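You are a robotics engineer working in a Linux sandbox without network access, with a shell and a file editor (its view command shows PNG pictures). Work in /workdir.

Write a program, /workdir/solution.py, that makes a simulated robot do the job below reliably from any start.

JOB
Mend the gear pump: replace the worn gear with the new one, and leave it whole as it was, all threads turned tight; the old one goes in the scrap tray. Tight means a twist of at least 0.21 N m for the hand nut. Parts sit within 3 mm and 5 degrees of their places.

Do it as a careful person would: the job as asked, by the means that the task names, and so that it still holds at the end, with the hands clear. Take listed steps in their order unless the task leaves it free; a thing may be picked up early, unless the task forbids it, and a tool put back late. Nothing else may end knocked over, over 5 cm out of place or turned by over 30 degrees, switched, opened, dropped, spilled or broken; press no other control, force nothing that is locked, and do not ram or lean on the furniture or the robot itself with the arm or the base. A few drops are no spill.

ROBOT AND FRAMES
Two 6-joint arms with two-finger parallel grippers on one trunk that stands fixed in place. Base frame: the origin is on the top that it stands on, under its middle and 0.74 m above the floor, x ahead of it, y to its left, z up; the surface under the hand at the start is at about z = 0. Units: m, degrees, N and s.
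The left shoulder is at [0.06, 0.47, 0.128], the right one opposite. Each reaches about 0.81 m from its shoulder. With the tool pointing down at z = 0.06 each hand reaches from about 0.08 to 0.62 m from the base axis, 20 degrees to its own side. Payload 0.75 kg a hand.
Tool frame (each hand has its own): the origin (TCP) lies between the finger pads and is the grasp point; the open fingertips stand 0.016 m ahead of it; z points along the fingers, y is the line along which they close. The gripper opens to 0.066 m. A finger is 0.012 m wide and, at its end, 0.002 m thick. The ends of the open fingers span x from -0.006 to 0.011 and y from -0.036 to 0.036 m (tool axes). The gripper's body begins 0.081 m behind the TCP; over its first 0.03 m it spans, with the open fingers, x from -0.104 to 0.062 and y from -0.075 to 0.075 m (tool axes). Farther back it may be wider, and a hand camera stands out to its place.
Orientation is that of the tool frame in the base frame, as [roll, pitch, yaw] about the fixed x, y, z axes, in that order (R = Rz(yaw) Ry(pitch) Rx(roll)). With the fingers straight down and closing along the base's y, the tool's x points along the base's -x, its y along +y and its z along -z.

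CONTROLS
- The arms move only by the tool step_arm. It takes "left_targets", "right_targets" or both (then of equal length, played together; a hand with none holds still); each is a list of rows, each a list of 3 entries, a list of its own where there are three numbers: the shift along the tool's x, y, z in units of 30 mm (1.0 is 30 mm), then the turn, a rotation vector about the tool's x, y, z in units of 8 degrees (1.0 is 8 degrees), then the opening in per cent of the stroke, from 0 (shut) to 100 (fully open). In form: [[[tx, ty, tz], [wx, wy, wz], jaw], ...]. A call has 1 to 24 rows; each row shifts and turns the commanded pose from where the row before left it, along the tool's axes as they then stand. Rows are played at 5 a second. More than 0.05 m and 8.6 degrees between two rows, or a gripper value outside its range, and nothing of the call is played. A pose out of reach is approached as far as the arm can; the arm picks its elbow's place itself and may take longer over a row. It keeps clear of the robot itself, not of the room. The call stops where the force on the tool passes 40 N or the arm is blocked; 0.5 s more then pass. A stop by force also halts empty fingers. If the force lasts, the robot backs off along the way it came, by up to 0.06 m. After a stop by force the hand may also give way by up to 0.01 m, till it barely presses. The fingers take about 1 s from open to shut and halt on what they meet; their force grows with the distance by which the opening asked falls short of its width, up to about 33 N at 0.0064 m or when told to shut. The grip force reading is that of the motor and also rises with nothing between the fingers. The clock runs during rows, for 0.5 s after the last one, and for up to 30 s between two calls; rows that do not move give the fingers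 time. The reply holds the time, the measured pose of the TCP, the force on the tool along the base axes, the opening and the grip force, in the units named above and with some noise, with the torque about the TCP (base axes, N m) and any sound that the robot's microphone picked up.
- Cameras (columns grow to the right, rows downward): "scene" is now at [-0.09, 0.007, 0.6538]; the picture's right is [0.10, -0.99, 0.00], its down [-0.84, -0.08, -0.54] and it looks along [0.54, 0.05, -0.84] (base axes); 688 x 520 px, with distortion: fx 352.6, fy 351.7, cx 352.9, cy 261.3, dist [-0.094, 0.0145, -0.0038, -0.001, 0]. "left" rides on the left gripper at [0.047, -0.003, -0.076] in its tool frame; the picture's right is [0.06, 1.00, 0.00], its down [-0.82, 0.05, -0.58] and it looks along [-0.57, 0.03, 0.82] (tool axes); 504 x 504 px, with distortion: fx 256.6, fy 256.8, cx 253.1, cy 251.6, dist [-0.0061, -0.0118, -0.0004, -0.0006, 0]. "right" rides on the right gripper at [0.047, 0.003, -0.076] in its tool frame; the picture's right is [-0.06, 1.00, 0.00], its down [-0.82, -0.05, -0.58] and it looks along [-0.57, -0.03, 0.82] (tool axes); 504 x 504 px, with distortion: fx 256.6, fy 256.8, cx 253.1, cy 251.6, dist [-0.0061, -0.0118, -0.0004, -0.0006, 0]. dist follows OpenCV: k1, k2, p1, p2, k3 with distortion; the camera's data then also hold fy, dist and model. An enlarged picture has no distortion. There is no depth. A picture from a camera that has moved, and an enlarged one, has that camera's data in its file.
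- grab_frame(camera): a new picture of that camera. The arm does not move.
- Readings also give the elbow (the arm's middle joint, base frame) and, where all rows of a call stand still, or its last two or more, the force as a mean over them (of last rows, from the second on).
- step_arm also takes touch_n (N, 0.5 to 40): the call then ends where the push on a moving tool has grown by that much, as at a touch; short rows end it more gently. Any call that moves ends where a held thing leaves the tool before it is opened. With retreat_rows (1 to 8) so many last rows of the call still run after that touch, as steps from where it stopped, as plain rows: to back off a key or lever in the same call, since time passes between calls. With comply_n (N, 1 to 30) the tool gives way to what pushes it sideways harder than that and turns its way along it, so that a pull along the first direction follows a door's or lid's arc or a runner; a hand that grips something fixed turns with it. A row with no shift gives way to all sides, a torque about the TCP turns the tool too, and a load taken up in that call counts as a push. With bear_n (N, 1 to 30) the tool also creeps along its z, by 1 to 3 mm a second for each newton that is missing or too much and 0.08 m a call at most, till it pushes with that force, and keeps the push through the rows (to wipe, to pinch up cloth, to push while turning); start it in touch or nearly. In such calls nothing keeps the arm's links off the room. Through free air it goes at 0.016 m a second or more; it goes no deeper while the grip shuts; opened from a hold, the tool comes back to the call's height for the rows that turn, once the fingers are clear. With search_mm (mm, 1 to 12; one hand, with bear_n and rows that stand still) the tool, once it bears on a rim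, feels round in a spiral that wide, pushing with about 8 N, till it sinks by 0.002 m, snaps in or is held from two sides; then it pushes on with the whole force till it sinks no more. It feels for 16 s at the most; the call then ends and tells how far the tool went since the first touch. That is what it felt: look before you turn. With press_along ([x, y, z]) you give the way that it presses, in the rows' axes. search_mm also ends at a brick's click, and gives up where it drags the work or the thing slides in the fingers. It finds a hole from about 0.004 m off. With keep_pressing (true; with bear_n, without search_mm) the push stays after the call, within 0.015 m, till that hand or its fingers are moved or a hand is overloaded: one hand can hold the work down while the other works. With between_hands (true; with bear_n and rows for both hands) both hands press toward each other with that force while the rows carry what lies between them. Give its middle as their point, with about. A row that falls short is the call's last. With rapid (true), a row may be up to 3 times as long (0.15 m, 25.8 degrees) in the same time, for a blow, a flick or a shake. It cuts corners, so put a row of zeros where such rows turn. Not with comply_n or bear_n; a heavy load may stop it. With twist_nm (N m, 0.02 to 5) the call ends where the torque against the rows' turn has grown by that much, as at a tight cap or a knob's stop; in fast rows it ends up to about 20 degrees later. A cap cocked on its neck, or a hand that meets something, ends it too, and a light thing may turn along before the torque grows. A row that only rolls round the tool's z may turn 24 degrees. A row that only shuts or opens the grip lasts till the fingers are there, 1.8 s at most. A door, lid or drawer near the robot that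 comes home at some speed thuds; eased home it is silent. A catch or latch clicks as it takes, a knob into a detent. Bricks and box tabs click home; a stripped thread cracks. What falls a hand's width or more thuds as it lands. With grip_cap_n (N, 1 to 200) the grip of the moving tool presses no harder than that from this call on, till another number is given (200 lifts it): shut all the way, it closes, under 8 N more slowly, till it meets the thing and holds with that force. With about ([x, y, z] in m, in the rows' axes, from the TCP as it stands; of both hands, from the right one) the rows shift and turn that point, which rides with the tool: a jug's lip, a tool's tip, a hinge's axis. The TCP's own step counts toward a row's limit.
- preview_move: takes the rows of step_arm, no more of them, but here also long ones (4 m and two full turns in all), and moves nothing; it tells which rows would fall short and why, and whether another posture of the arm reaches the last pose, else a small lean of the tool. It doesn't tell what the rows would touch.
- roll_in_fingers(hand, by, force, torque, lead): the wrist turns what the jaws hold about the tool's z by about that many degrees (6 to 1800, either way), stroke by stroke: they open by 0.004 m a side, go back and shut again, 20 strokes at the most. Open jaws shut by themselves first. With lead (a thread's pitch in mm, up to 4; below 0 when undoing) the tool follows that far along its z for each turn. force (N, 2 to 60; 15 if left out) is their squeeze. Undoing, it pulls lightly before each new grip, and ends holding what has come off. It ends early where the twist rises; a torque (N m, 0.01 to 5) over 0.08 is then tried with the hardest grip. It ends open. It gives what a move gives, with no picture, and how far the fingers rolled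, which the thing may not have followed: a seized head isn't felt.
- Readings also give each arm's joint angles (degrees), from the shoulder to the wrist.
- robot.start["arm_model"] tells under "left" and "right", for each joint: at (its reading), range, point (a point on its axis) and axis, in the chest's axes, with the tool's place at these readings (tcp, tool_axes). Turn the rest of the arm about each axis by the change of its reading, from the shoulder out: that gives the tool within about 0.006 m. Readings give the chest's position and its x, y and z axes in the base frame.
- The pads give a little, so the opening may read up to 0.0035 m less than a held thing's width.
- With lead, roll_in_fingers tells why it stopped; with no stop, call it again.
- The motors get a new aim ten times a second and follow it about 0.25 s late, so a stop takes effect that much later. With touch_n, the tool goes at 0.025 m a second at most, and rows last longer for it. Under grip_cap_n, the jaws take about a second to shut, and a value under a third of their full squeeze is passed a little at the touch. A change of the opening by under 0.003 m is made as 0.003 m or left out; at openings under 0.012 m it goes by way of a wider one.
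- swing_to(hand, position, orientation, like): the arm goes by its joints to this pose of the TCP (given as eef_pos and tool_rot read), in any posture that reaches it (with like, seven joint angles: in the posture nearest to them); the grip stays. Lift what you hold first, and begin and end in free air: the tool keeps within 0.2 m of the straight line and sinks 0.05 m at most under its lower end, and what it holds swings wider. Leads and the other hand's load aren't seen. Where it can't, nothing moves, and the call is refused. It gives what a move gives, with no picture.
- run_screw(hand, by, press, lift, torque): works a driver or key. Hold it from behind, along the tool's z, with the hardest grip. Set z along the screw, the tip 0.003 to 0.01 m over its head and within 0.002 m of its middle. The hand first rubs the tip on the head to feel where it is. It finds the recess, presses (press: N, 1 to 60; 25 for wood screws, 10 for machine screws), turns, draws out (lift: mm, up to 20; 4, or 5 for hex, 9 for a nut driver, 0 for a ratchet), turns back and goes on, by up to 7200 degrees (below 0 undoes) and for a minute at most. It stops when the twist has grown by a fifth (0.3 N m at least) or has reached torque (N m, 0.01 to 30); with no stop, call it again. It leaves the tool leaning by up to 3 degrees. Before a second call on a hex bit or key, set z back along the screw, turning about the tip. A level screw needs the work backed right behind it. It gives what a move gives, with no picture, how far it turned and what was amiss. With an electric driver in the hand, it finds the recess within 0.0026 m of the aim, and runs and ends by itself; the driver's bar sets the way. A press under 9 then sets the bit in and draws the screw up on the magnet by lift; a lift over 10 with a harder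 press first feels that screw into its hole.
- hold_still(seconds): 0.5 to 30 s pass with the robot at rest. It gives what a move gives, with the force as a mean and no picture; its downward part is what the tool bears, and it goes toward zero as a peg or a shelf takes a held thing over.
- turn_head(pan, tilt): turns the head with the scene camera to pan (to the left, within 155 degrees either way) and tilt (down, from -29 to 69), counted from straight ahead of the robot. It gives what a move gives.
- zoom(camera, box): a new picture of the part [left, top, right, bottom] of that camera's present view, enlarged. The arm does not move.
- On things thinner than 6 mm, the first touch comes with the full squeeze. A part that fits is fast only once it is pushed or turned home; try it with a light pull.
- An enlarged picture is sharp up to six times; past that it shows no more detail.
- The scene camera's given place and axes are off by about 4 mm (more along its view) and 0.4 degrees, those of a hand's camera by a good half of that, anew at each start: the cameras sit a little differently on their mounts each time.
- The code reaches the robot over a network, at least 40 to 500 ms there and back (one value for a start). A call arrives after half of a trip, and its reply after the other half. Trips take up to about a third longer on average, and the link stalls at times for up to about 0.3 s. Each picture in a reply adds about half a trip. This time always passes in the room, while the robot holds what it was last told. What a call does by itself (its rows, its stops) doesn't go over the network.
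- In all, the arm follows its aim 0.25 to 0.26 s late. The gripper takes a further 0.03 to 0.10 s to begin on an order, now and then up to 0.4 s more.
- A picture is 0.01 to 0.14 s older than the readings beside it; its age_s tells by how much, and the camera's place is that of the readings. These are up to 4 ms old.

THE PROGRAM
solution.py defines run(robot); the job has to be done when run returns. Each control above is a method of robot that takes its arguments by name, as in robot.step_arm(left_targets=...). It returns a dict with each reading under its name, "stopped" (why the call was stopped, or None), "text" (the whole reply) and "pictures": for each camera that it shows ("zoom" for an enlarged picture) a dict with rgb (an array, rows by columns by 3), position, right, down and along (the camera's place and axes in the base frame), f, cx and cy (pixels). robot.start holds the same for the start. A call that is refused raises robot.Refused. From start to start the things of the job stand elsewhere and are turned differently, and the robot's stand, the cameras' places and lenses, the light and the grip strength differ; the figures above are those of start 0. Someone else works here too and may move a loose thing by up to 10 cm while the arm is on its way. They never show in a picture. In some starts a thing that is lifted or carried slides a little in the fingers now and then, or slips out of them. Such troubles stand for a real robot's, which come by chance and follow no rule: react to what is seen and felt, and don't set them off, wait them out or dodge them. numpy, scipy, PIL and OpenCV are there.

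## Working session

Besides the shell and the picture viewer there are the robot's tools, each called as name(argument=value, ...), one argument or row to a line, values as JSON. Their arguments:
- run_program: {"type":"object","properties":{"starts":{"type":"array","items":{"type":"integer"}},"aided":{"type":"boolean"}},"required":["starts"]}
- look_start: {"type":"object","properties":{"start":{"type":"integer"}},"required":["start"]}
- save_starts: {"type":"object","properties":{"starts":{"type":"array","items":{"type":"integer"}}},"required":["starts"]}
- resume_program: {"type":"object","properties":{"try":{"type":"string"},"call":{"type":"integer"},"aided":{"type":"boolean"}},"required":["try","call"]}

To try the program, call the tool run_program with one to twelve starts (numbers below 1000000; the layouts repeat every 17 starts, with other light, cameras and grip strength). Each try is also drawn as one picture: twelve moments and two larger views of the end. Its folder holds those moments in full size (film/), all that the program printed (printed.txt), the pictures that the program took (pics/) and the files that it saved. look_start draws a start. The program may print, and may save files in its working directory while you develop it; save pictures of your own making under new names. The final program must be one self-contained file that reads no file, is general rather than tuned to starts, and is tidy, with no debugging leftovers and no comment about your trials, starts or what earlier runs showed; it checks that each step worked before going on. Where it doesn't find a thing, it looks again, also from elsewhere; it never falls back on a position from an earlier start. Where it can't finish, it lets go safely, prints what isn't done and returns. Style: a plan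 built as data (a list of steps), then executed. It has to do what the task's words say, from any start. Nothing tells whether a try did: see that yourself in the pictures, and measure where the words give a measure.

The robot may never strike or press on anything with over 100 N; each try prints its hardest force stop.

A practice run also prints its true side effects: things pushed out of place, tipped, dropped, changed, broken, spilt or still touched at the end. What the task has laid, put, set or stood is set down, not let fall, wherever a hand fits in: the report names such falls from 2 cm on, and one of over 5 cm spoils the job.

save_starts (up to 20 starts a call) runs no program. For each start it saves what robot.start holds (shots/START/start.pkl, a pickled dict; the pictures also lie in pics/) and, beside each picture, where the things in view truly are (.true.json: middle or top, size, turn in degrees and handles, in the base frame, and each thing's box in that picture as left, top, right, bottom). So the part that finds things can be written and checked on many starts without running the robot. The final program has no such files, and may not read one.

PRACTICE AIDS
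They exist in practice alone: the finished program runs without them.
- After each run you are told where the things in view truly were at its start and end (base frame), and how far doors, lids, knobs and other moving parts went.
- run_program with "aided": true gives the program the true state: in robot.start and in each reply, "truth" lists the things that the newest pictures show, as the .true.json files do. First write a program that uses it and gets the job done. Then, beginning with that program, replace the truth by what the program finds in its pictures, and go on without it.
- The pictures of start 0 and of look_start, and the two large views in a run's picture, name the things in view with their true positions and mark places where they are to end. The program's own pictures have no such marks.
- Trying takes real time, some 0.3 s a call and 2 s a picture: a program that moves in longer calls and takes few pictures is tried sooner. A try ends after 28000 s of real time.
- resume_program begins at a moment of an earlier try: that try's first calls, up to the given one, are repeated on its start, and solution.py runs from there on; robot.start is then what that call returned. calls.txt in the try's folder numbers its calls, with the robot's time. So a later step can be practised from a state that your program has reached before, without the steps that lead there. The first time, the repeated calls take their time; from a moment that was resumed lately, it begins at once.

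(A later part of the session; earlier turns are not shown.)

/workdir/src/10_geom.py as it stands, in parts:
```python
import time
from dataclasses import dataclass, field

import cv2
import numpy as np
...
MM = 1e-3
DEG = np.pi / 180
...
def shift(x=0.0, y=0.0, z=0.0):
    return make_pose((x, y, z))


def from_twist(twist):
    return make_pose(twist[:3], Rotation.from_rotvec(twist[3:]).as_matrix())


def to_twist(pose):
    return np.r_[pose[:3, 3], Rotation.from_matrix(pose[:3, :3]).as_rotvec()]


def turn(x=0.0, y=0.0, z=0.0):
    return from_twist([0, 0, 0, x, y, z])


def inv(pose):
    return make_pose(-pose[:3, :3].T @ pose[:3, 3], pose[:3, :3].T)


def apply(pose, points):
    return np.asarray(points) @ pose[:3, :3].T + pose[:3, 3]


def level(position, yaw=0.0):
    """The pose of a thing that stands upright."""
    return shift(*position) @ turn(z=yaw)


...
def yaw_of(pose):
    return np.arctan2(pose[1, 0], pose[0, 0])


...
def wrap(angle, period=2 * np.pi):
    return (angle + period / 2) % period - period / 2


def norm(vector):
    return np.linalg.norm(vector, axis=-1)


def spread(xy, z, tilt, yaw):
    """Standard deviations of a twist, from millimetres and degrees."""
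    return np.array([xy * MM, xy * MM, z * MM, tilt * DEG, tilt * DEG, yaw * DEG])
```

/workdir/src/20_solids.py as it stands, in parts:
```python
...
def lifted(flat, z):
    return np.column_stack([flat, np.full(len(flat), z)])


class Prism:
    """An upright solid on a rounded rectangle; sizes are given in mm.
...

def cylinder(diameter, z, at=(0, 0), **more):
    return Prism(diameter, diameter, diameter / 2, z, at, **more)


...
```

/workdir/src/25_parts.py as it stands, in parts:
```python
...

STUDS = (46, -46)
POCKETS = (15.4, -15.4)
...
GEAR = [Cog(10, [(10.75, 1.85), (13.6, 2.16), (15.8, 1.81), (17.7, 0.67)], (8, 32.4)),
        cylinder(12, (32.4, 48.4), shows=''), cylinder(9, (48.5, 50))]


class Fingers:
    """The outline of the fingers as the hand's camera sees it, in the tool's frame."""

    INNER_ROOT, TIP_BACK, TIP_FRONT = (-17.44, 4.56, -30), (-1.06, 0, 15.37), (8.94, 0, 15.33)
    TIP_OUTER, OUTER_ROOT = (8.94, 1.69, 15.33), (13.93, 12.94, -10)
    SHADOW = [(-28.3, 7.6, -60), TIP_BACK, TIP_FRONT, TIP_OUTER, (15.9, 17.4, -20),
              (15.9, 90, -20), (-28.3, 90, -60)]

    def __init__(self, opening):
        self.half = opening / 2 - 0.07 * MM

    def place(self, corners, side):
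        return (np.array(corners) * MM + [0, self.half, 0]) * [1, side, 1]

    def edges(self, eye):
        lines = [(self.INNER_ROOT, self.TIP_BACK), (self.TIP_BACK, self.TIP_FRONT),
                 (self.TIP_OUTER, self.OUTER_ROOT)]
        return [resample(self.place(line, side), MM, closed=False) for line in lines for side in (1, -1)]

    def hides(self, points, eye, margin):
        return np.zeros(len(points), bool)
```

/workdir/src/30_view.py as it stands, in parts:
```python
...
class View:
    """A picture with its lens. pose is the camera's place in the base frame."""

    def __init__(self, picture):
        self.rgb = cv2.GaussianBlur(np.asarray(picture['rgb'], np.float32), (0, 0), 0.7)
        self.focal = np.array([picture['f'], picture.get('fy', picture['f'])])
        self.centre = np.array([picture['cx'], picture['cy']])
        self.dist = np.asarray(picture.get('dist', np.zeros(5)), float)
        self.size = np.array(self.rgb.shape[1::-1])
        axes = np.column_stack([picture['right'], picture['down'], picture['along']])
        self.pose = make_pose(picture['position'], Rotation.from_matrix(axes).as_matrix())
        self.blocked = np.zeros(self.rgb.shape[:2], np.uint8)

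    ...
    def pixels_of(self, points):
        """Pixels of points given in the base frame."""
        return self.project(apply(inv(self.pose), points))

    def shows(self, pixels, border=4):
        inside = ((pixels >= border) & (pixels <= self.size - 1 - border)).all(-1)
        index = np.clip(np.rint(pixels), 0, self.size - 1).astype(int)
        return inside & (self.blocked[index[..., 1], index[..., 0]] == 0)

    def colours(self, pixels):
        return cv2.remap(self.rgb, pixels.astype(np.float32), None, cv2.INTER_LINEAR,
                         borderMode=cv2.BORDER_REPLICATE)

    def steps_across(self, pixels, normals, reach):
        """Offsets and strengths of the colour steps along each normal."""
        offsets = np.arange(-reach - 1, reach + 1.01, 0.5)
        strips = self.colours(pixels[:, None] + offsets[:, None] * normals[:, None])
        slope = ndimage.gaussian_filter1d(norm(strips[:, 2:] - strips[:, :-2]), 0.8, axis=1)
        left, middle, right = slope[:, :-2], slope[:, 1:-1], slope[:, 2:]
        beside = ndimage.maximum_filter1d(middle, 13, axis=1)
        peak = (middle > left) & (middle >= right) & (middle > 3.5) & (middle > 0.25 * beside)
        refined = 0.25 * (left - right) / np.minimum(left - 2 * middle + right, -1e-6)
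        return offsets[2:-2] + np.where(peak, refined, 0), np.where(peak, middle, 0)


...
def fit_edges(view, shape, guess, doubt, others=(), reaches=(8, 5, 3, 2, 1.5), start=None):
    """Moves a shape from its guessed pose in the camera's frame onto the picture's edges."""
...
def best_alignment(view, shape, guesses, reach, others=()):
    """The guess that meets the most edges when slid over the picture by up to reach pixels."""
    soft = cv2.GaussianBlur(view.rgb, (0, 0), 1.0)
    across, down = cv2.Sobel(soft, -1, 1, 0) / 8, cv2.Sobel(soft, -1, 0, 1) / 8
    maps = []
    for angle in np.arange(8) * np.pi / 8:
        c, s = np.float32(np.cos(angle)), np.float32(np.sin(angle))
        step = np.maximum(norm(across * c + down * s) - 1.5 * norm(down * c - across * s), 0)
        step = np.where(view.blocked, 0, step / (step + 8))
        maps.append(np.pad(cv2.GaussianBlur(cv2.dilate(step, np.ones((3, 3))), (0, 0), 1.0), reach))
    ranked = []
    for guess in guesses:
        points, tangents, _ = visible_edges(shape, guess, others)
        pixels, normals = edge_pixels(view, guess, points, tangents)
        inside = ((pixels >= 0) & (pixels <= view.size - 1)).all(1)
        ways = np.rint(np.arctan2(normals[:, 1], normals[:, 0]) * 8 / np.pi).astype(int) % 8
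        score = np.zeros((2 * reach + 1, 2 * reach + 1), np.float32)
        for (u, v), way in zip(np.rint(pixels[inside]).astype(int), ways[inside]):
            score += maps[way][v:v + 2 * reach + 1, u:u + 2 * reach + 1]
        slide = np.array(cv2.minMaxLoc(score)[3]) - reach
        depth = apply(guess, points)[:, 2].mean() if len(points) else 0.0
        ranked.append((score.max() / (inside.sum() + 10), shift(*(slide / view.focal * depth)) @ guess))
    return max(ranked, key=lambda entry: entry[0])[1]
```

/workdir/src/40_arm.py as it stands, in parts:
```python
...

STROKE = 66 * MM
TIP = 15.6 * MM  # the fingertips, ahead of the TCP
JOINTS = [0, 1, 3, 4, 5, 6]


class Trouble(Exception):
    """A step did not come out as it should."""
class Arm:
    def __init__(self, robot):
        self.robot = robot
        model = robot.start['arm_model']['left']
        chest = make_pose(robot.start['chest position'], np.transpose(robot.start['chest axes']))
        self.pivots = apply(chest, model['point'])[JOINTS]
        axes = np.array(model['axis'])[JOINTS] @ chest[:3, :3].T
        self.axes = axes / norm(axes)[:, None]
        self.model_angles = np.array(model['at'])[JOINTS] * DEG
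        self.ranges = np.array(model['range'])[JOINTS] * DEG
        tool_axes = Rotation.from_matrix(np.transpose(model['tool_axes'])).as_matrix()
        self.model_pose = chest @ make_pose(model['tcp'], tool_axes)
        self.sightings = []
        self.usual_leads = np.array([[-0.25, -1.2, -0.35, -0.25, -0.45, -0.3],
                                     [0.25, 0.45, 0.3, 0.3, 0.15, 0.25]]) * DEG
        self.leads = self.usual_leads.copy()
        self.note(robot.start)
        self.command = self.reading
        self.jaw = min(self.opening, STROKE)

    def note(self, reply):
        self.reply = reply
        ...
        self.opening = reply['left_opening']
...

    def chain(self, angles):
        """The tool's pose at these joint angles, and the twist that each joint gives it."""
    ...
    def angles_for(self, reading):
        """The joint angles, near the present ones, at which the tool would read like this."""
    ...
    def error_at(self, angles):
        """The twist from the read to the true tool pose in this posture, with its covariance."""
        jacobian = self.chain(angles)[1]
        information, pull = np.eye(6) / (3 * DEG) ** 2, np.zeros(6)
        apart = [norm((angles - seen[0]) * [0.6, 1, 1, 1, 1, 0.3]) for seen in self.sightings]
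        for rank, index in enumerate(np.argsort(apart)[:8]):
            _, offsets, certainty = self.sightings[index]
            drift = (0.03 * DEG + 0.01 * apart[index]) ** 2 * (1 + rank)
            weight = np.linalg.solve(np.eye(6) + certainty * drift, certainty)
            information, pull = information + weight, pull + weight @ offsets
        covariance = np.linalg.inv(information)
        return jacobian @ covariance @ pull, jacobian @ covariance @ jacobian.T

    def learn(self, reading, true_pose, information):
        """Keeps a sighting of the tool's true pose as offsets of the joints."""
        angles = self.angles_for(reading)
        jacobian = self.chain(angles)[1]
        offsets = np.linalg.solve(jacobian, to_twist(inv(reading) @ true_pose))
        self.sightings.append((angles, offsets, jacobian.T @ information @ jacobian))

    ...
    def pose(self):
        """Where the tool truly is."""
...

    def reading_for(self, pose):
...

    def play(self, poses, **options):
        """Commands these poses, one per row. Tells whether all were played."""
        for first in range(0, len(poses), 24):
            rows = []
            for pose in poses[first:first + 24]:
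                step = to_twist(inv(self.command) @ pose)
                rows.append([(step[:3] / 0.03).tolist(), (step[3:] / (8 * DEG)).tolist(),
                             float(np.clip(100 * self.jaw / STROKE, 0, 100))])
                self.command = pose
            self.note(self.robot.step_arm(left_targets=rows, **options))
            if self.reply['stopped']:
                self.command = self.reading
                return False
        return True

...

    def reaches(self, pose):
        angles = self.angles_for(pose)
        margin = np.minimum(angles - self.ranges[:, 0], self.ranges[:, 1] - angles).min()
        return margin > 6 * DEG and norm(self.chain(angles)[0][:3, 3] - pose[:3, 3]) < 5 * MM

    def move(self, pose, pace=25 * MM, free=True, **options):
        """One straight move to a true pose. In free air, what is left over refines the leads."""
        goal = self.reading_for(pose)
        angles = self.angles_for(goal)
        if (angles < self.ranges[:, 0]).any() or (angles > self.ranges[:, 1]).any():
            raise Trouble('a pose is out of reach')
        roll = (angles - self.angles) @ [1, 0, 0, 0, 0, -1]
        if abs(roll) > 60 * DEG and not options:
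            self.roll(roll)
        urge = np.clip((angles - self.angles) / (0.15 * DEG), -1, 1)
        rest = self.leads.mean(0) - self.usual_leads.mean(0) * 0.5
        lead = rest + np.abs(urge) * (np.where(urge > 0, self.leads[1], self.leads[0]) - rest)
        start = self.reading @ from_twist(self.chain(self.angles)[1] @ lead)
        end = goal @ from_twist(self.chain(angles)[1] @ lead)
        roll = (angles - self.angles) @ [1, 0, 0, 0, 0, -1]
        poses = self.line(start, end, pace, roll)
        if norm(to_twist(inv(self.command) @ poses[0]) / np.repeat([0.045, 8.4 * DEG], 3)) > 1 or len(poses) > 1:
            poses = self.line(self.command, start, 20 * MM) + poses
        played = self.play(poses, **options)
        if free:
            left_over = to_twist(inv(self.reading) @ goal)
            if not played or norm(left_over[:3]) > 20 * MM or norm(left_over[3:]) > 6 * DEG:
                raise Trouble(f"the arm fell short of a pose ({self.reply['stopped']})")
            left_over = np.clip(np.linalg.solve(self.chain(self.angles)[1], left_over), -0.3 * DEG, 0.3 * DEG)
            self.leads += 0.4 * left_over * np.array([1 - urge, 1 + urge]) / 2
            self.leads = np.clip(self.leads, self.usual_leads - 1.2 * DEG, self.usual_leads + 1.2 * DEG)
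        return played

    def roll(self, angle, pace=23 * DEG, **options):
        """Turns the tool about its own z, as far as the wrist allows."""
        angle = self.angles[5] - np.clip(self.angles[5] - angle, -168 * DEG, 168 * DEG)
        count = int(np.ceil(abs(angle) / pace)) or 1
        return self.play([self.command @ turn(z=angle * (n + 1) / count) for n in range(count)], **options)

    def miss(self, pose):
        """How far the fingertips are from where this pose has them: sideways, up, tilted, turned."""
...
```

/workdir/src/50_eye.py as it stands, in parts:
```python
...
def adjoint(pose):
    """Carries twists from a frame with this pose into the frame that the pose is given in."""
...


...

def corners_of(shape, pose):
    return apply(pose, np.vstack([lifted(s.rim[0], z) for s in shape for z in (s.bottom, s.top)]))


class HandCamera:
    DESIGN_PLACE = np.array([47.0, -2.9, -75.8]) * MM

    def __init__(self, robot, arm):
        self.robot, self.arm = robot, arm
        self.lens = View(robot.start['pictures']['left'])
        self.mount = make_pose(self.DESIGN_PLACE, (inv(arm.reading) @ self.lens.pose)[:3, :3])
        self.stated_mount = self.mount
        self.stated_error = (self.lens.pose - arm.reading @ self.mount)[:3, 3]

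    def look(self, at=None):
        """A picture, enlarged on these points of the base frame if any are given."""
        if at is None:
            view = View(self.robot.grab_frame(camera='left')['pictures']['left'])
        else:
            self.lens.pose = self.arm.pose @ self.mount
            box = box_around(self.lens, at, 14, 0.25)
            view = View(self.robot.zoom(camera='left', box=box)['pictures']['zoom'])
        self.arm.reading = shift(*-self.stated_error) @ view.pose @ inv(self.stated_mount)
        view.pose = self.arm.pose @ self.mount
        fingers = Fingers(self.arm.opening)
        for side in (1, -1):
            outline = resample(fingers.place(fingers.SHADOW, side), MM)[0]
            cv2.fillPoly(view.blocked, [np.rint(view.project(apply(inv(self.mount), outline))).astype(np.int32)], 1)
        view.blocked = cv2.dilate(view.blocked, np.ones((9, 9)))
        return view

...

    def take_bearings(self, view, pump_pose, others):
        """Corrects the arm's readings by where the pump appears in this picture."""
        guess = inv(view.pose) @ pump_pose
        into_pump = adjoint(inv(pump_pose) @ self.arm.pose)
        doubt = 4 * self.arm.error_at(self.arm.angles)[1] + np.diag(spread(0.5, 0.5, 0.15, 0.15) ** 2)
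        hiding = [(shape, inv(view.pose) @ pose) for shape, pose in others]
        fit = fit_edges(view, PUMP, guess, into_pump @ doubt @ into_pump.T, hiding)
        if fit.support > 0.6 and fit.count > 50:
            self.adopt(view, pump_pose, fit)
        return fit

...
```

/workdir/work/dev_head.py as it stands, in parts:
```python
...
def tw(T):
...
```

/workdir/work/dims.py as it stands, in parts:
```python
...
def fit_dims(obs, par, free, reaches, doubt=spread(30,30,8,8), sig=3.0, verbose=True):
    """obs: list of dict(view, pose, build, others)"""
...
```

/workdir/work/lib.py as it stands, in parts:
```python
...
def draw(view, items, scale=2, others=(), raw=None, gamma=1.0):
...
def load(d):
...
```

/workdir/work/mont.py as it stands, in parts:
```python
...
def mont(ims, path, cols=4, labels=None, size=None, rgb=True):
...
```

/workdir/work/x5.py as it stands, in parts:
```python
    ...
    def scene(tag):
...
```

View /workdir/work/a.png

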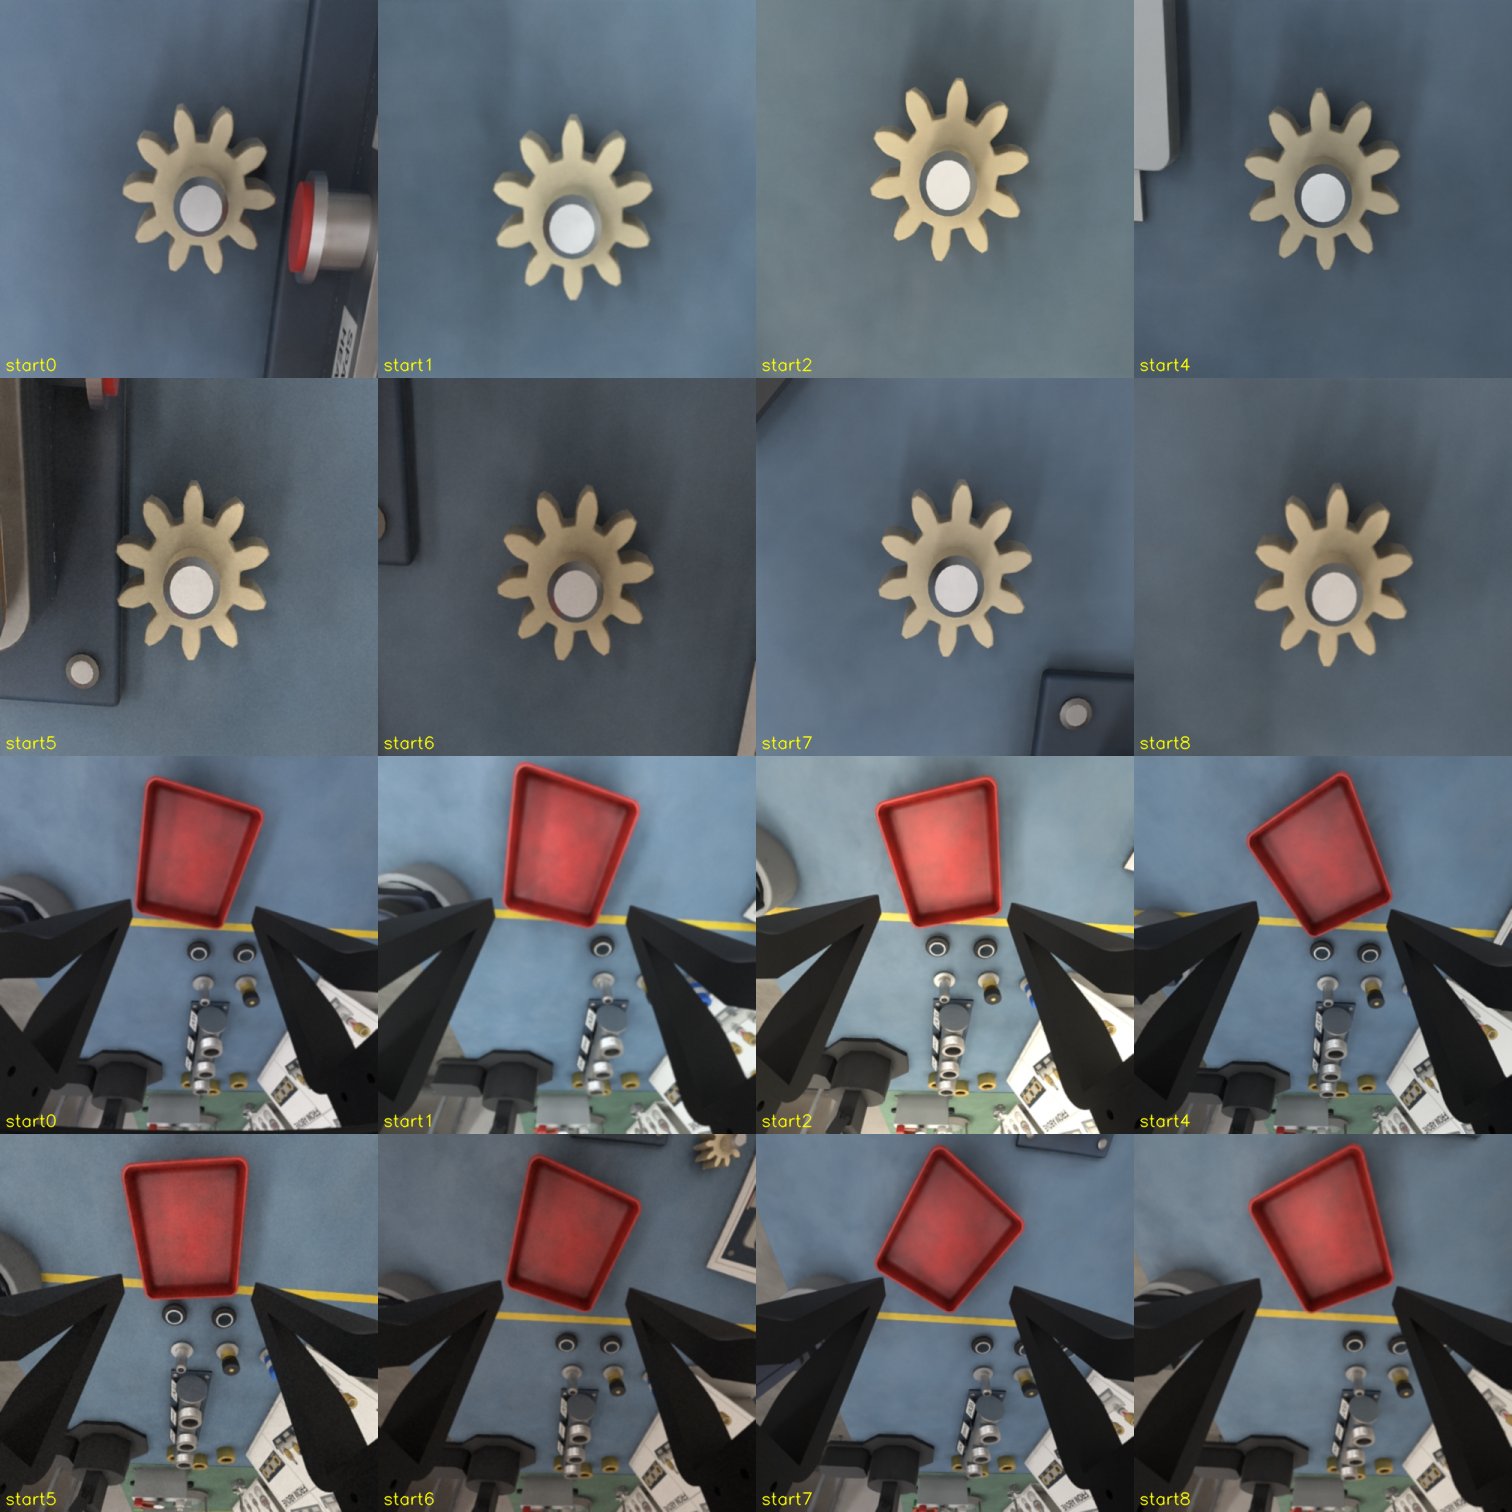

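```bash
cd /workdir; cat > work/t12.py <<'E'
from dims import *
import json
from PIL import Image
def tint(rgb):
    l=np.log(np.asarray(rgb,float)+4); return np.stack([l[...,0]-l[...,2],l[...,1]-(l[...,0]+l[...,2])/2,l.mean(-1)],-1)
def samp(v,pts):
    px=v.pixels_of(pts); px=px[v.shows(px)]; return tint(v.colours(px[None])[0])
g=np.stack(np.meshgrid(np.arange(0,.42,.005),np.arange(0,.5,.005),[0.]),-1).reshape(-1,3)
def ring(c,r,z): a=np.linspace(0,6.28,40); return np.c_[c[0]+r*np.cos(a),c[1]+r*np.sin(a),a*0+z]
obs=[];gobs=[]
for d in sorted(glob.glob('/workdir/runs/013_*')):
    L={e['tag']:e for e in load(d)}; tr=L['start']['truth']
    T=lambda n:[t for t in tr if t['name']==n][0]
    v=L['scene0']['view']; s=samp(v,g); m=np.median(s,0)
    near=s[np.abs(s[:,0]-m[0])<.2]
    gc=T('new gear')['centre']; tc=T('scrap tray'); tc=tc.get('centre',tc.get('top')); pc=T('pump cover')['centre']
    print(d[-6:],'scene mat',m,'sd',near.std(0),'gear',np.median(samp(v,ring(gc,.011,.03)),0)-m,'tray',np.median(samp(v,ring(tc,.03,.004)),0)-m,'nut',np.median(samp(v,ring(T('hand nut')['centre'],.009,.088)),0)-m,'cover',np.median(samp(v,ring(pc,.018,.075)),0)-m)
    v=L['gear zoom']['view']; m=np.median(tint(v.rgb).reshape(-1,3),0)
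    G=inv(v.pose)@level((*gc[:2],0)); a=best_alignment(v,GEAR,[G@turn(z=k*DEG) for k in range(0,36,6)],90)
    f=fit_edges(v,GEAR,a,spread(5,3,1.5,5)); W=v.pose@f.pose
    print('       hand mat',m,'gear',np.median(samp(v,apply(W,ring((0,0),.009,.0324))),0)-m,'sup %.2f'%f.support,tw(inv(level((*gc[:2],0),yaw_of(W)))@W),end=' ')
    v=L['tray']['view']; m=np.median(samp(v,g),0); print('tray',np.median(samp(v,ring(tc,.03,.004)),0)-m)
    b=lambda q:[Prism(q['l'],q['w'],q['c'],(0,35),spacing=3)]
    par=dict(l=130,w=110,c=10); G=inv(v.pose)@level((*tc[:2],0),T('scrap tray')['yaw']*DEG)
    obs.append(dict(view=v,pose=best_alignment(v,b(par),[G],20),guess=G,build=b))
print(fit_dims(obs,par,list(par),(5,4,3,2,2,1.5),doubt=spread(8,1.5,.7,3)))
mont([draw(o['view'],[(b(par),o['pose'])],2)[:550,200:750] for o in obs[:4]],'work/a.png',4,None,(400,400))
f=sorted(glob.glob('/workdir/runs/012_start3/pics/*scene.json'))[-1]; j=json.load(open(f)); j['rgb']=np.array(Image.open(f[:-4]+'png').convert('RGB')); v=View(j); m=np.median(samp(v,g),0)
for n,c,r,z in (('wear',(.15,.155),.018,.008),('bearing',(.072,.226),.018,.01),('cover',(.151,.283),.018,.009),('nut',(.332,.395),.008,.015),('nut',(.332,.457),.008,.015),('worn',(.26,.256),.01,.047)): print(n,np.median(samp(v,ring(c,r,z)),0)-m)
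L=load('/workdir/runs/012_start3')
for i,n,c,r,z in ((34,'wear',(.15,.155),.018,.008),(24,'bearing',(.072,.226),.018,.01),(14,'cover',(.151,.283),.018,.009),(3,'nut',(.332,.395),.008,.017),(35,'worn',(.26,.2565),.009,.0477),(35,'drive',(.26,.287),.009,.0477)):
    v=L[i]['view']; m=np.median(samp(v,g),0); print('hand',n,m,np.median(samp(v,ring(c,r,z)),0)-m)
E
python3 work/t12.py
```

```text
start0 scene mat [-0.33  0.    4.78] sd [0.04 0.01 0.19] gear [0.57 0.04 0.16] tray [ 1.2  -0.44 -0.13] nut [ 0.28 -0.02 -0.69] cover [ 0.35 -0.01  0.39]
       hand mat [-0.3  -0.    4.65] gear [0.55 0.04 0.35] sup 0.98 [ 1.56  0.78  0.88 -0.3  -0.15 -0.  ] tray [ 1.12 -0.42 -0.23]
start1 scene mat [-0.26  0.03  4.93] sd [0.04 0.01 0.19] gear [0.5  0.03 0.  ] tray [ 1.04 -0.37 -0.01] nut [ 0.3  -0.02 -0.65] cover [ 0.34 -0.02  0.31]
       hand mat [-0.31  0.03  4.73] gear [0.53 0.03 0.44] sup 0.94 [ 0.01 -2.81  3.11 -0.32 -0.2  -0.  ] tray [ 1.15 -0.43 -0.23]
start2 scene mat [-0.25  0.03  4.86] sd [0.04 0.01 0.18] gear [ 0.56  0.04 -0.05] tray [ 1.12 -0.4  -0.05] nut [ 0.31 -0.03 -0.62] cover [ 0.33 -0.02  0.31]
       hand mat [-0.18  0.04  4.8 ] gear [0.52 0.03 0.38] sup 0.96 [ 1.65  4.31  1.08 -0.36 -0.34 -0.  ] tray [ 0.95 -0.33 -0.11]
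start4 scene mat [-0.27  0.02  4.69] sd [0.04 0.01 0.21] gear [ 0.56  0.04 -0.03] tray [ 1.14 -0.41 -0.04] nut [ 0.3  -0.02 -0.72] cover [ 0.34 -0.01  0.2 ]
       hand mat [-0.3   0.02  4.53] gear [0.53 0.04 0.44] sup 0.98 [ 1.18  2.48  1.99 -0.66 -0.12 -0.  ] tray [ 1.02 -0.37 -0.15]
start5 scene mat [-0.31  0.01  4.81] sd [0.04 0.01 0.18] gear [0.56 0.03 0.16] tray [ 1.18 -0.42 -0.09] nut [ 0.29 -0.02 -0.67] cover [ 0.36 -0.02  0.31]
       hand mat [-0.2   0.01  4.64] gear [0.51 0.04 0.36] sup 0.96 [ 0.82 -0.2   1.15 -0.41 -0.18 -0.  ] tray [ 1.07 -0.4  -0.21]
start6 scene mat [-0.13  0.    4.65] sd [0.04 0.01 0.2 ] gear [0.58 0.05 0.08] tray [ 1.22 -0.44 -0.11] nut [ 0.29 -0.02 -0.65] cover [ 0.33 -0.01  0.41]
       hand mat [-0.17  0.    4.4 ] gear [0.54 0.05 0.4 ] sup 0.97 [ 1.45 -0.37  1.9  -0.31 -0.24 -0.  ] tray [ 1.11 -0.4  -0.18]
start7 scene mat [-0.37  0.02  4.89] sd [0.03 0.01 0.18] gear [0.57 0.04 0.31] tray [ 1.13 -0.41 -0.06] nut [ 0.28 -0.02 -0.68] cover [ 0.36 -0.01  0.32]
       hand mat [-0.29  0.01  4.66] gear [0.55 0.04 0.42] sup 0.99 [ 1.89  0.39  1.82 -0.38 -0.09 -0.  ] tray [ 1.12 -0.41 -0.17]
start8 scene mat [-0.23  0.02  4.64] sd [0.04 0.01 0.17] gear [0.58 0.05 0.2 ] tray [ 1.16 -0.41 -0.06] nut [ 0.29 -0.02 -0.72] cover [ 0.36 -0.01  0.29]
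       hand mat [-0.21  0.02  4.58] gear [0.53 0.04 0.4 ] sup 0.94 [ 2.37 -0.91  1.78 -0.37 -0.49 -0.  ] tray [ 1.03 -0.37 -0.09]
median 0.20860891044139862 in1 0.9564860426929392 {'l': 128.65, 'w': 109.63, 'c': 9.5}
{'l': np.float64(128.64927559673308), 'w': np.float64(109.63482919195171), 'c': np.float64(9.495222340941282)}
wear [ 0.31 -0.    0.76]
bearing [1.01 0.09 0.38]
cover [ 0.34 -0.01  0.31]
nut [ 0.25 -0.02 -0.75]
nut [ 0.26 -0.01 -1.29]
worn [ 0.71 -0.03 -0.69]
hand wear [-0.28  0.01  4.86] [ 0.31 -0.    0.51]
hand bearing [-0.27  0.02  5.06] [0.86 0.09 0.11]
hand cover [-0.28  0.    4.87] [ 0.3  -0.01  0.34]
hand nut [-0.28  0.01  4.74] [ 0.25 -0.02 -0.32]
hand worn [-0.26  0.    4.9 ] [ 0.58 -0.03 -0.72]
hand drive [-0.26  0.    4.9 ] [ 0.27 -0.01  0.46]
```

```bash
cd /workdir
cp -r src work/src_old
python3 - <<'E'
s=open('src/10_geom.py').read()
s=s.replace('''import time
from dataclasses import dataclass, field
''','''from dataclasses import dataclass
from itertools import combinations
''')
open('src/10_geom.py','w').write(s)

s=open('src/20_solids.py').read()
s=s.replace('''def cylinder(diameter''','''class Walls(Prism):
    """A prism that is hollow but for its thin sides."""

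    def gap(self, flat):
        return np.abs(super().gap(flat) + 2 * MM) - 2 * MM


def cylinder(diameter''')
s+='''

def corners_of(shape, pose):
    return apply(pose, np.vstack([lifted(s.rim[0], z) for s in shape for z in (s.bottom, s.top)]))


def clearance(points, things):
    """The least distance of each set of points from these (shape, pose) pairs."""
    least = np.full(points.shape[:-2], np.inf)
    for shape, pose in things:
        local = apply(inv(pose), points)
        for solid in shape:
            beyond = np.maximum(local[..., 2] - solid.top, solid.bottom - local[..., 2])
            least = np.minimum(least, np.maximum(solid.gap(local[..., :2]), beyond).min(-1))
    return least
'''
open('src/20_solids.py','w').write(s)

s=open('src/25_parts.py').read()
s=s.replace('''

class Fingers:''','''TRAY = [Walls(129, 109.6, 9.5, (0, 35), spacing=3)]
ROBOT_POST = [cylinder(110, (0, 700))]
ARM_FOOT = [cylinder(220, (0, 15)), cylinder(150, (15, 150))]


class Fingers:''').replace("(48.5, 50))]\nTRAY","(48.5, 50))]\nTRAY")
s+='''

def hand_points(opening):
    """Points on the outside of the fingers and the gripper's body, in the tool's frame."""
    fingers = [(x, side * y, TIP - rise) for rise in np.arange(0, 91, 10) * MM for side in (1, -1)
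               for x in (-1 * MM - 0.36 * rise, 4 * MM, 9 * MM + 0.2 * rise)
               for y in (opening / 2, opening / 2 + 2 * MM + 0.45 * rise)]
    body = [(x, y, -0.081) for x in np.linspace(-0.104, 0.062, 9) for y in np.linspace(-0.075, 0.075, 7)]
    return np.array(fingers + body)
'''
s=s.replace('''STUDS = (46, -46)''','''STROKE = 66 * MM
TIP = 15.6 * MM  # the fingertips, ahead of the TCP

STUDS = (46, -46)''')
open('src/25_parts.py','w').write(s)

s=open('src/30_view.py').read()
a=s.index("        slide = np.array(cv2.minMaxLoc")
s=s[:a]+'''        slide = np.array(cv2.minMaxLoc(score)[3]) - reach
        middle = apply(guess, points).mean(0) if len(points) else guess[:3, 3]
        ray, up = middle + np.r_[slide / view.focal * middle[2], 0], view.pose[2, :3]
        ranked.append((score.max() / (inside.sum() + 10), shift(*ray * (middle @ up) / (ray @ up) - middle) @ guess))
    return max(ranked, key=lambda entry: entry[0])[1]


def find_shape(view, shape, guesses, slack, doubt, others=()):
    """Fits a shape that is within slack, sideways, of one of these poses of the base frame."""
    guesses = [inv(view.pose) @ guess for guess in guesses]
    reach = int(np.clip(slack * view.focal[0] / guesses[0][2, 3], 4, 110))
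    start = best_alignment(view, shape, guesses, reach, others)
    up = start[:3, :3].T @ view.pose[2, :3]
    start = best_alignment(view, shape, [start @ turn(*up * k * DEG) for k in (0, -2, 2, -4, 4)], 12, others)
    return fit_edges(view, shape, start, doubt, others)


# ----------------------------------------------------------------------------
# Colours, each told by how it differs from the mat in the same camera
# ----------------------------------------------------------------------------

@dataclass
class Colour:
    warmth: float
    green: float
    darkest: float
    brightest: float
    play: float

    def likeness(self, tints):
        warmth, green, brightness = np.moveaxis(tints, -1, 0)
        shade = brightness - np.clip(brightness, self.darkest, self.brightest)
        off = ((warmth - self.warmth) ** 2 + 3 * (green - self.green) ** 2) / self.play ** 2 + (shade / 0.15) ** 2
        return np.nan_to_num(np.exp(-0.5 * off))


MAT = Colour(0, 0, -0.5, 0.5, 0.1)
BLACK = Colour(0.28, -0.02, -2.0, -0.35, 0.11)
STEEL = Colour(0.33, -0.01, -0.1, 1.2, 0.11)
WHITE = Colour(0.31, 0, 0.15, 1.2, 0.11)
BRONZE = Colour(0.93, 0.09, -0.2, 0.7, 0.2)
BRASS = Colour(0.56, 0.04, -0.3, 0.8, 0.11)
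BROWN = Colour(0.65, -0.02, -1.4, -0.4, 0.14)
RED = Colour(1.12, -0.41, -0.6, 0.3, 0.3)

CELL = 3 * MM
AREA = np.stack(np.meshgrid(np.arange(-0.09, 0.54, CELL), np.arange(-0.12, 0.63, CELL), indexing='ij'), -1)


def tints_over(view, height):
    """The colours of the left arm's area, as if all that is seen lay at this height."""
    return view.tints_at(np.dstack([AREA, np.full(AREA.shape[:2], height)]))


def mat_tint(view):
    """The colour of the mat, which is the largest and bluest thing in view."""
    tints = tints_over(view, 0).reshape(-1, 3)
    tints = tints[np.isfinite(tints[:, 0])]
    return np.median(tints[np.abs(tints[:, 0] - np.percentile(tints[:, 0], 20)) < 0.1], axis=0)


def patches(view, colour, size, height):
    """The places and strengths of patches with this colour and size, the clearest first."""
    likeness = colour.likeness(tints_over(view, height))
    middle, around = (ndimage.gaussian_filter(likeness, size / CELL * part) for part in (0.3, 0.7))
    score = middle - around
    peaks = (score == ndimage.maximum_filter(score, int(size / CELL))) & (score > 0.06)
    order = np.argsort(-score[peaks])
    return list(zip(AREA[peaks][order], score[peaks][order]))
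'''
s=s.replace('''    def __init__(self, picture):
        self.rgb''','''    def __init__(self, picture, mat=np.zeros(3)):
        self.mat = mat
        self.rgb''')
s=s.replace('''    def steps_across(self''','''    def tints_at(self, points):
        """Warmth, greenness and brightness beyond the mat's for a table of points; NaN where unseen."""
        pixels = self.pixels_of(points)
        red, green, blue = np.moveaxis(np.log(self.colours(pixels) + 4), -1, 0)
        tints = np.stack([red - blue, green - (red + blue) / 2, (red + green + blue) / 3], -1)
        return np.where(self.shows(pixels)[..., None], tints - self.mat, np.nan)

    def steps_across(self''')
s=s.replace('"""The guess that meets the most edges when slid over the picture by up to reach pixels."""','"""The guess that meets the most edges when slid, at its height, by up to reach pixels."""')
open('src/30_view.py','w').write(s)

s=open('src/40_arm.py').read()
s=s.replace('''STROKE = 66 * MM
TIP = 15.6 * MM  # the fingertips, ahead of the TCP
JOINTS = [0, 1, 3, 4, 5, 6]
''','''JOINTS = [0, 1, 3, 4, 5, 6]
JOINT_STIFFNESS = 200  # N m per radian
WRIST_END = 165 * DEG
''')
s=s.replace('''        self.note(robot.start)
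        self.command''','''        self.load = 0.0
        self.rows = []
        self.note(robot.start)
        self.command''')
s=s.replace('''        apart = [norm((angles - seen[0]) * [0.6, 1, 1, 1, 1, 0.3]) for seen in self.sightings]
''','''        apart = [norm((angles - posture) * [0.6, 1, 1, 1, 1, 0.3]) + 0.05 * abs(load - self.load)
                 for posture, load, _, _ in self.sightings]
''')
s=s.replace("_, offsets, certainty = self.sightings[index]","offsets, certainty = self.sightings[index][2:]")
s=s.replace("self.sightings.append((angles, offsets,","self.sightings.append((angles, self.load, offsets,")
a=s.index("    def play(self")
s=s[:a]+'''    def reaches(self, pose):
        angles = self.angles_for(pose)
        margin = np.minimum(angles - self.ranges[:, 0], self.ranges[:, 1] - angles).min()
        return margin > 6 * DEG and norm(self.chain(angles)[0][:3, 3] - pose[:3, 3]) < 5 * MM

    def led(self, reading, angles, urge=0):
        """The command for this reading, as each joint is urged on (1), back (-1) or not at all."""
        pose, jacobian = self.chain(angles)
        rest = self.leads.mean(0)
        lead = rest + np.abs(urge) * (np.where(urge > 0, self.leads[1], self.leads[0]) - rest)
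        lead[:3] += pose[2, :3] @ jacobian[:3, :3] * self.load / JOINT_STIFFNESS
        return reading @ from_twist(jacobian @ lead)

    def queue(self, pose, pace=25 * MM, roll=0.0):
        """Adds rows that go straight to this command, rolling by about that angle."""
        start = self.command
        way, change = pose[:3, 3] - start[:3, 3], inv(start) @ pose
        roll += wrap(np.arctan2(change[1, 0] - change[0, 1], change[0, 0] + change[1, 1]) - roll)
        lean = to_twist(change @ turn(z=-roll))[3:]
        only_roll = norm(way) < 1e-9 and norm(lean) < 1e-9
        count = np.ceil(max(norm(way) / pace, np.hypot(norm(lean), roll) / ((23.8 if only_roll else 8) * DEG), 1))
        for part in np.arange(1, count + 1) / count:
            pose = shift(*way * part) @ start @ turn(*lean * part) @ turn(z=roll * part)
            step = to_twist(inv(self.command) @ pose).round(9)
            self.rows.append([(step[:3] / 0.03).tolist(), (step[3:] / (8 * DEG)).tolist(),
                              float(np.clip(100 * self.jaw / STROKE, 0, 100))])
            self.command = pose

    def queue_rest(self):
        """Adds a row after which the arm pushes no way."""
        self.queue(self.led(self.reading, self.angles))

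    def queue_jaw(self, width):
        self.jaw = width
        self.queue(self.command)
        self.queue(self.command)

    def queue_roll(self, angle):
        self.queue(self.command @ turn(z=angle), roll=angle)

    def play(self, **options):
        """Plays the queued rows. Tells whether all were played; only an asked-for stop may end them."""
        rows, self.rows = self.rows, []
        for first in range(0, len(rows), 24):
            self.note(self.robot.step_arm(left_targets=rows[first:first + 24], **options))
            if self.reply['stopped']:
                self.command = self.reading
                if not options:
                    raise Trouble(self.reply['stopped'])
                return False
        return True

    def aim(self, pose):
        """The reading and joint angles for a true pose, and the roll that leads there."""
        goal = self.reading_for(pose)
        angles = self.angles_for(goal)
        if (angles < self.ranges[:, 0]).any() or (angles > self.ranges[:, 1]).any():
            raise Trouble('a pose is out of reach')
        return goal, angles, (angles - self.angles) @ [1, 0, 0, 0, 0, -1]

    def left_over(self, goal):
        twist = to_twist(inv(self.reading) @ goal)
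        if norm(twist[:3]) > 20 * MM or norm(twist[3:]) > 6 * DEG:
            raise Trouble('the arm fell short of a pose')
        return twist

    def push(self, pose, pace=25 * MM, **options):
        """One straight move to a true pose; it may end in touch with something."""
        goal, angles, roll = self.aim(pose)
        urge = np.clip((angles - self.angles) / (0.15 * DEG), -1, 1)
        if norm(goal[:3, 3] - self.reading[:3, 3]) > pace:
            self.queue(self.led(self.reading, self.angles, urge))
        self.queue(self.led(goal, angles, urge), pace, roll)
        return self.play(**options)

    def move(self, pose, pace=25 * MM):
        """One straight move through free air. What is left over refines the leads."""
        goal, angles, _ = self.aim(pose)
        urge = np.clip((angles - self.angles) / (0.15 * DEG), -1, 1)
        self.push(pose, pace)
        left_over = np.linalg.solve(self.chain(self.angles)[1], self.left_over(goal))
        self.leads += 0.4 * np.clip(left_over, -0.3 * DEG, 0.3 * DEG) * np.array([1 - urge, 1 + urge]) / 2
        self.leads = np.clip(self.leads, self.usual_leads - 0.8 * DEG, self.usual_leads + 0.8 * DEG)

    def travel(self, pose, height):
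        """Up to this height, across and down to within a few mm of a true pose."""
        goal, angles, roll = self.aim(pose)
        rise, drop = (max(height - end[2, 3], 0) for end in (self.pose, pose))
        self.queue(shift(z=rise) @ self.led(self.reading, self.angles))
        self.queue(self.command)
        if abs(roll) > 40 * DEG:
            ahead = np.clip(roll, self.angles[5] - WRIST_END, self.angles[5] + WRIST_END)
            self.queue_roll(ahead)
            roll -= ahead
        end = self.led(goal, angles)
        self.queue(shift(z=drop) @ end, 30 * MM, roll)
        self.queue(self.command)
        self.queue(end)
        self.play()
        self.left_over(goal)

    def miss(self, pose, ahead):
        """How far a point ahead of the TCP is from where this pose has it: sideways, up, tilted, turned."""
        off = to_twist(inv(pose @ shift(z=ahead)) @ self.pose @ shift(z=ahead))
        return np.array([norm(off[:2]), abs(off[2]), norm(off[3:5]), abs(off[5])])

    def settle(self, pose, within, tries=5, ahead=TIP):
        """Corrects until the tool is within so many mm and degrees of the pose."""
        for _ in range(tries):
            if (self.miss(pose, ahead) < np.multiply(within, [MM, MM, DEG, DEG])).all():
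                return
            self.move(pose, 12 * MM)
'''
open('src/40_arm.py','w').write(s)

s=open('src/50_eye.py').read()
a=s.index('def corners_of'); b=s.index('class HandCamera')
s=s[:a]+s[b:]
s=s.replace('''        self.stated_mount = self.mount
''','''        self.stated_mount = self.mount
        self.mat = np.zeros(3)
''')
s=s.replace("['pictures']['left'])\n        else","['pictures']['left'], self.mat)\n        else").replace("['pictures']['zoom'])","['pictures']['zoom'], self.mat)")
a=s.index('    def take_bearings')
s=s[:a]+'''    def doubt(self, pose):
        """The covariance of where a thing that truly has this pose will appear."""
        into_thing = adjoint(inv(pose) @ self.arm.pose)
        doubt = 4 * self.arm.error_at(self.arm.angles)[1] + np.diag(spread(0.5, 0.5, 0.15, 0.15) ** 2)
        return into_thing @ doubt @ into_thing.T

    def adopt(self, view, pump_pose, fit):
        """Corrects the arm's readings by where the pump appears in this picture."""
        view.pose = pump_pose @ inv(fit.pose)
        tool = view.pose @ inv(self.mount)
        into_pump = adjoint(inv(pump_pose) @ tool)
        self.arm.learn(self.arm.reading, tool, into_pump.T @ fit.information @ into_pump / 4)
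'''
open('src/50_eye.py','w').write(s)
E
sed -n 8,32p src/25_parts.py
```

```text
TIP = 15.6 * MM  # the fingertips, ahead of the TCP

STUDS = (46, -46)
POCKETS = (15.4, -15.4)
STUD_TOP = 94.3 * MM
PUMP = ([Prism(159.6, 89.8, 1, (0, 7.4)),
         Prism(115.8, 57.5, 10.2, (7.4, 47.9), spacing=1.5),
         Prism(25, 92, 1, (16, 40), shows='')]
        + [cylinder(6, (10.3, 11.35), (x, y)) for x in (70, -70) for y in (35, -35)]
        + [cylinder(8, (48, 93), (x, 0), shows='') for x in STUDS]
        + [cylinder(6, (93, 94.3), (x, 0)) for x in STUDS])
PLATE_HOLES = [(x, 9.55) for x in STUDS] + [(x, 13.3) for x in POCKETS]
WEAR_PLATE = [Prism(113.85, 47.85, 10, (0, 8), holes=PLATE_HOLES, spacing=1.5)]
BEARING_PLATE = [Prism(113.9, 50.95, 10, (0, 10), holes=PLATE_HOLES, spacing=1.5)]
COVER = [Prism(113.4, 53.5, 9.9, (0, 9), holes=[(x, 10) for x in STUDS], spacing=1.5),
         Prism(42, 22, 3, (9, 21), shows='')]
NUT = [cylinder(28.6, (0, 17.2), holes=[(0, 8.4)], spacing=1.2)]
GEAR = [Cog(10, [(10.75, 1.85), (13.6, 2.16), (15.8, 1.81), (17.7, 0.67)], (8, 32.4)),
        cylinder(12, (32.4, 48.4), shows=''), cylinder(9, (48.5, 50))]
TRAY = [Walls(129, 109.6, 9.5, (0, 35), spacing=3)]
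ROBOT_POST = [cylinder(110, (0, 700))]
ARM_FOOT = [cylinder(220, (0, 15)), cylinder(150, (15, 150))]


class Fingers:
```

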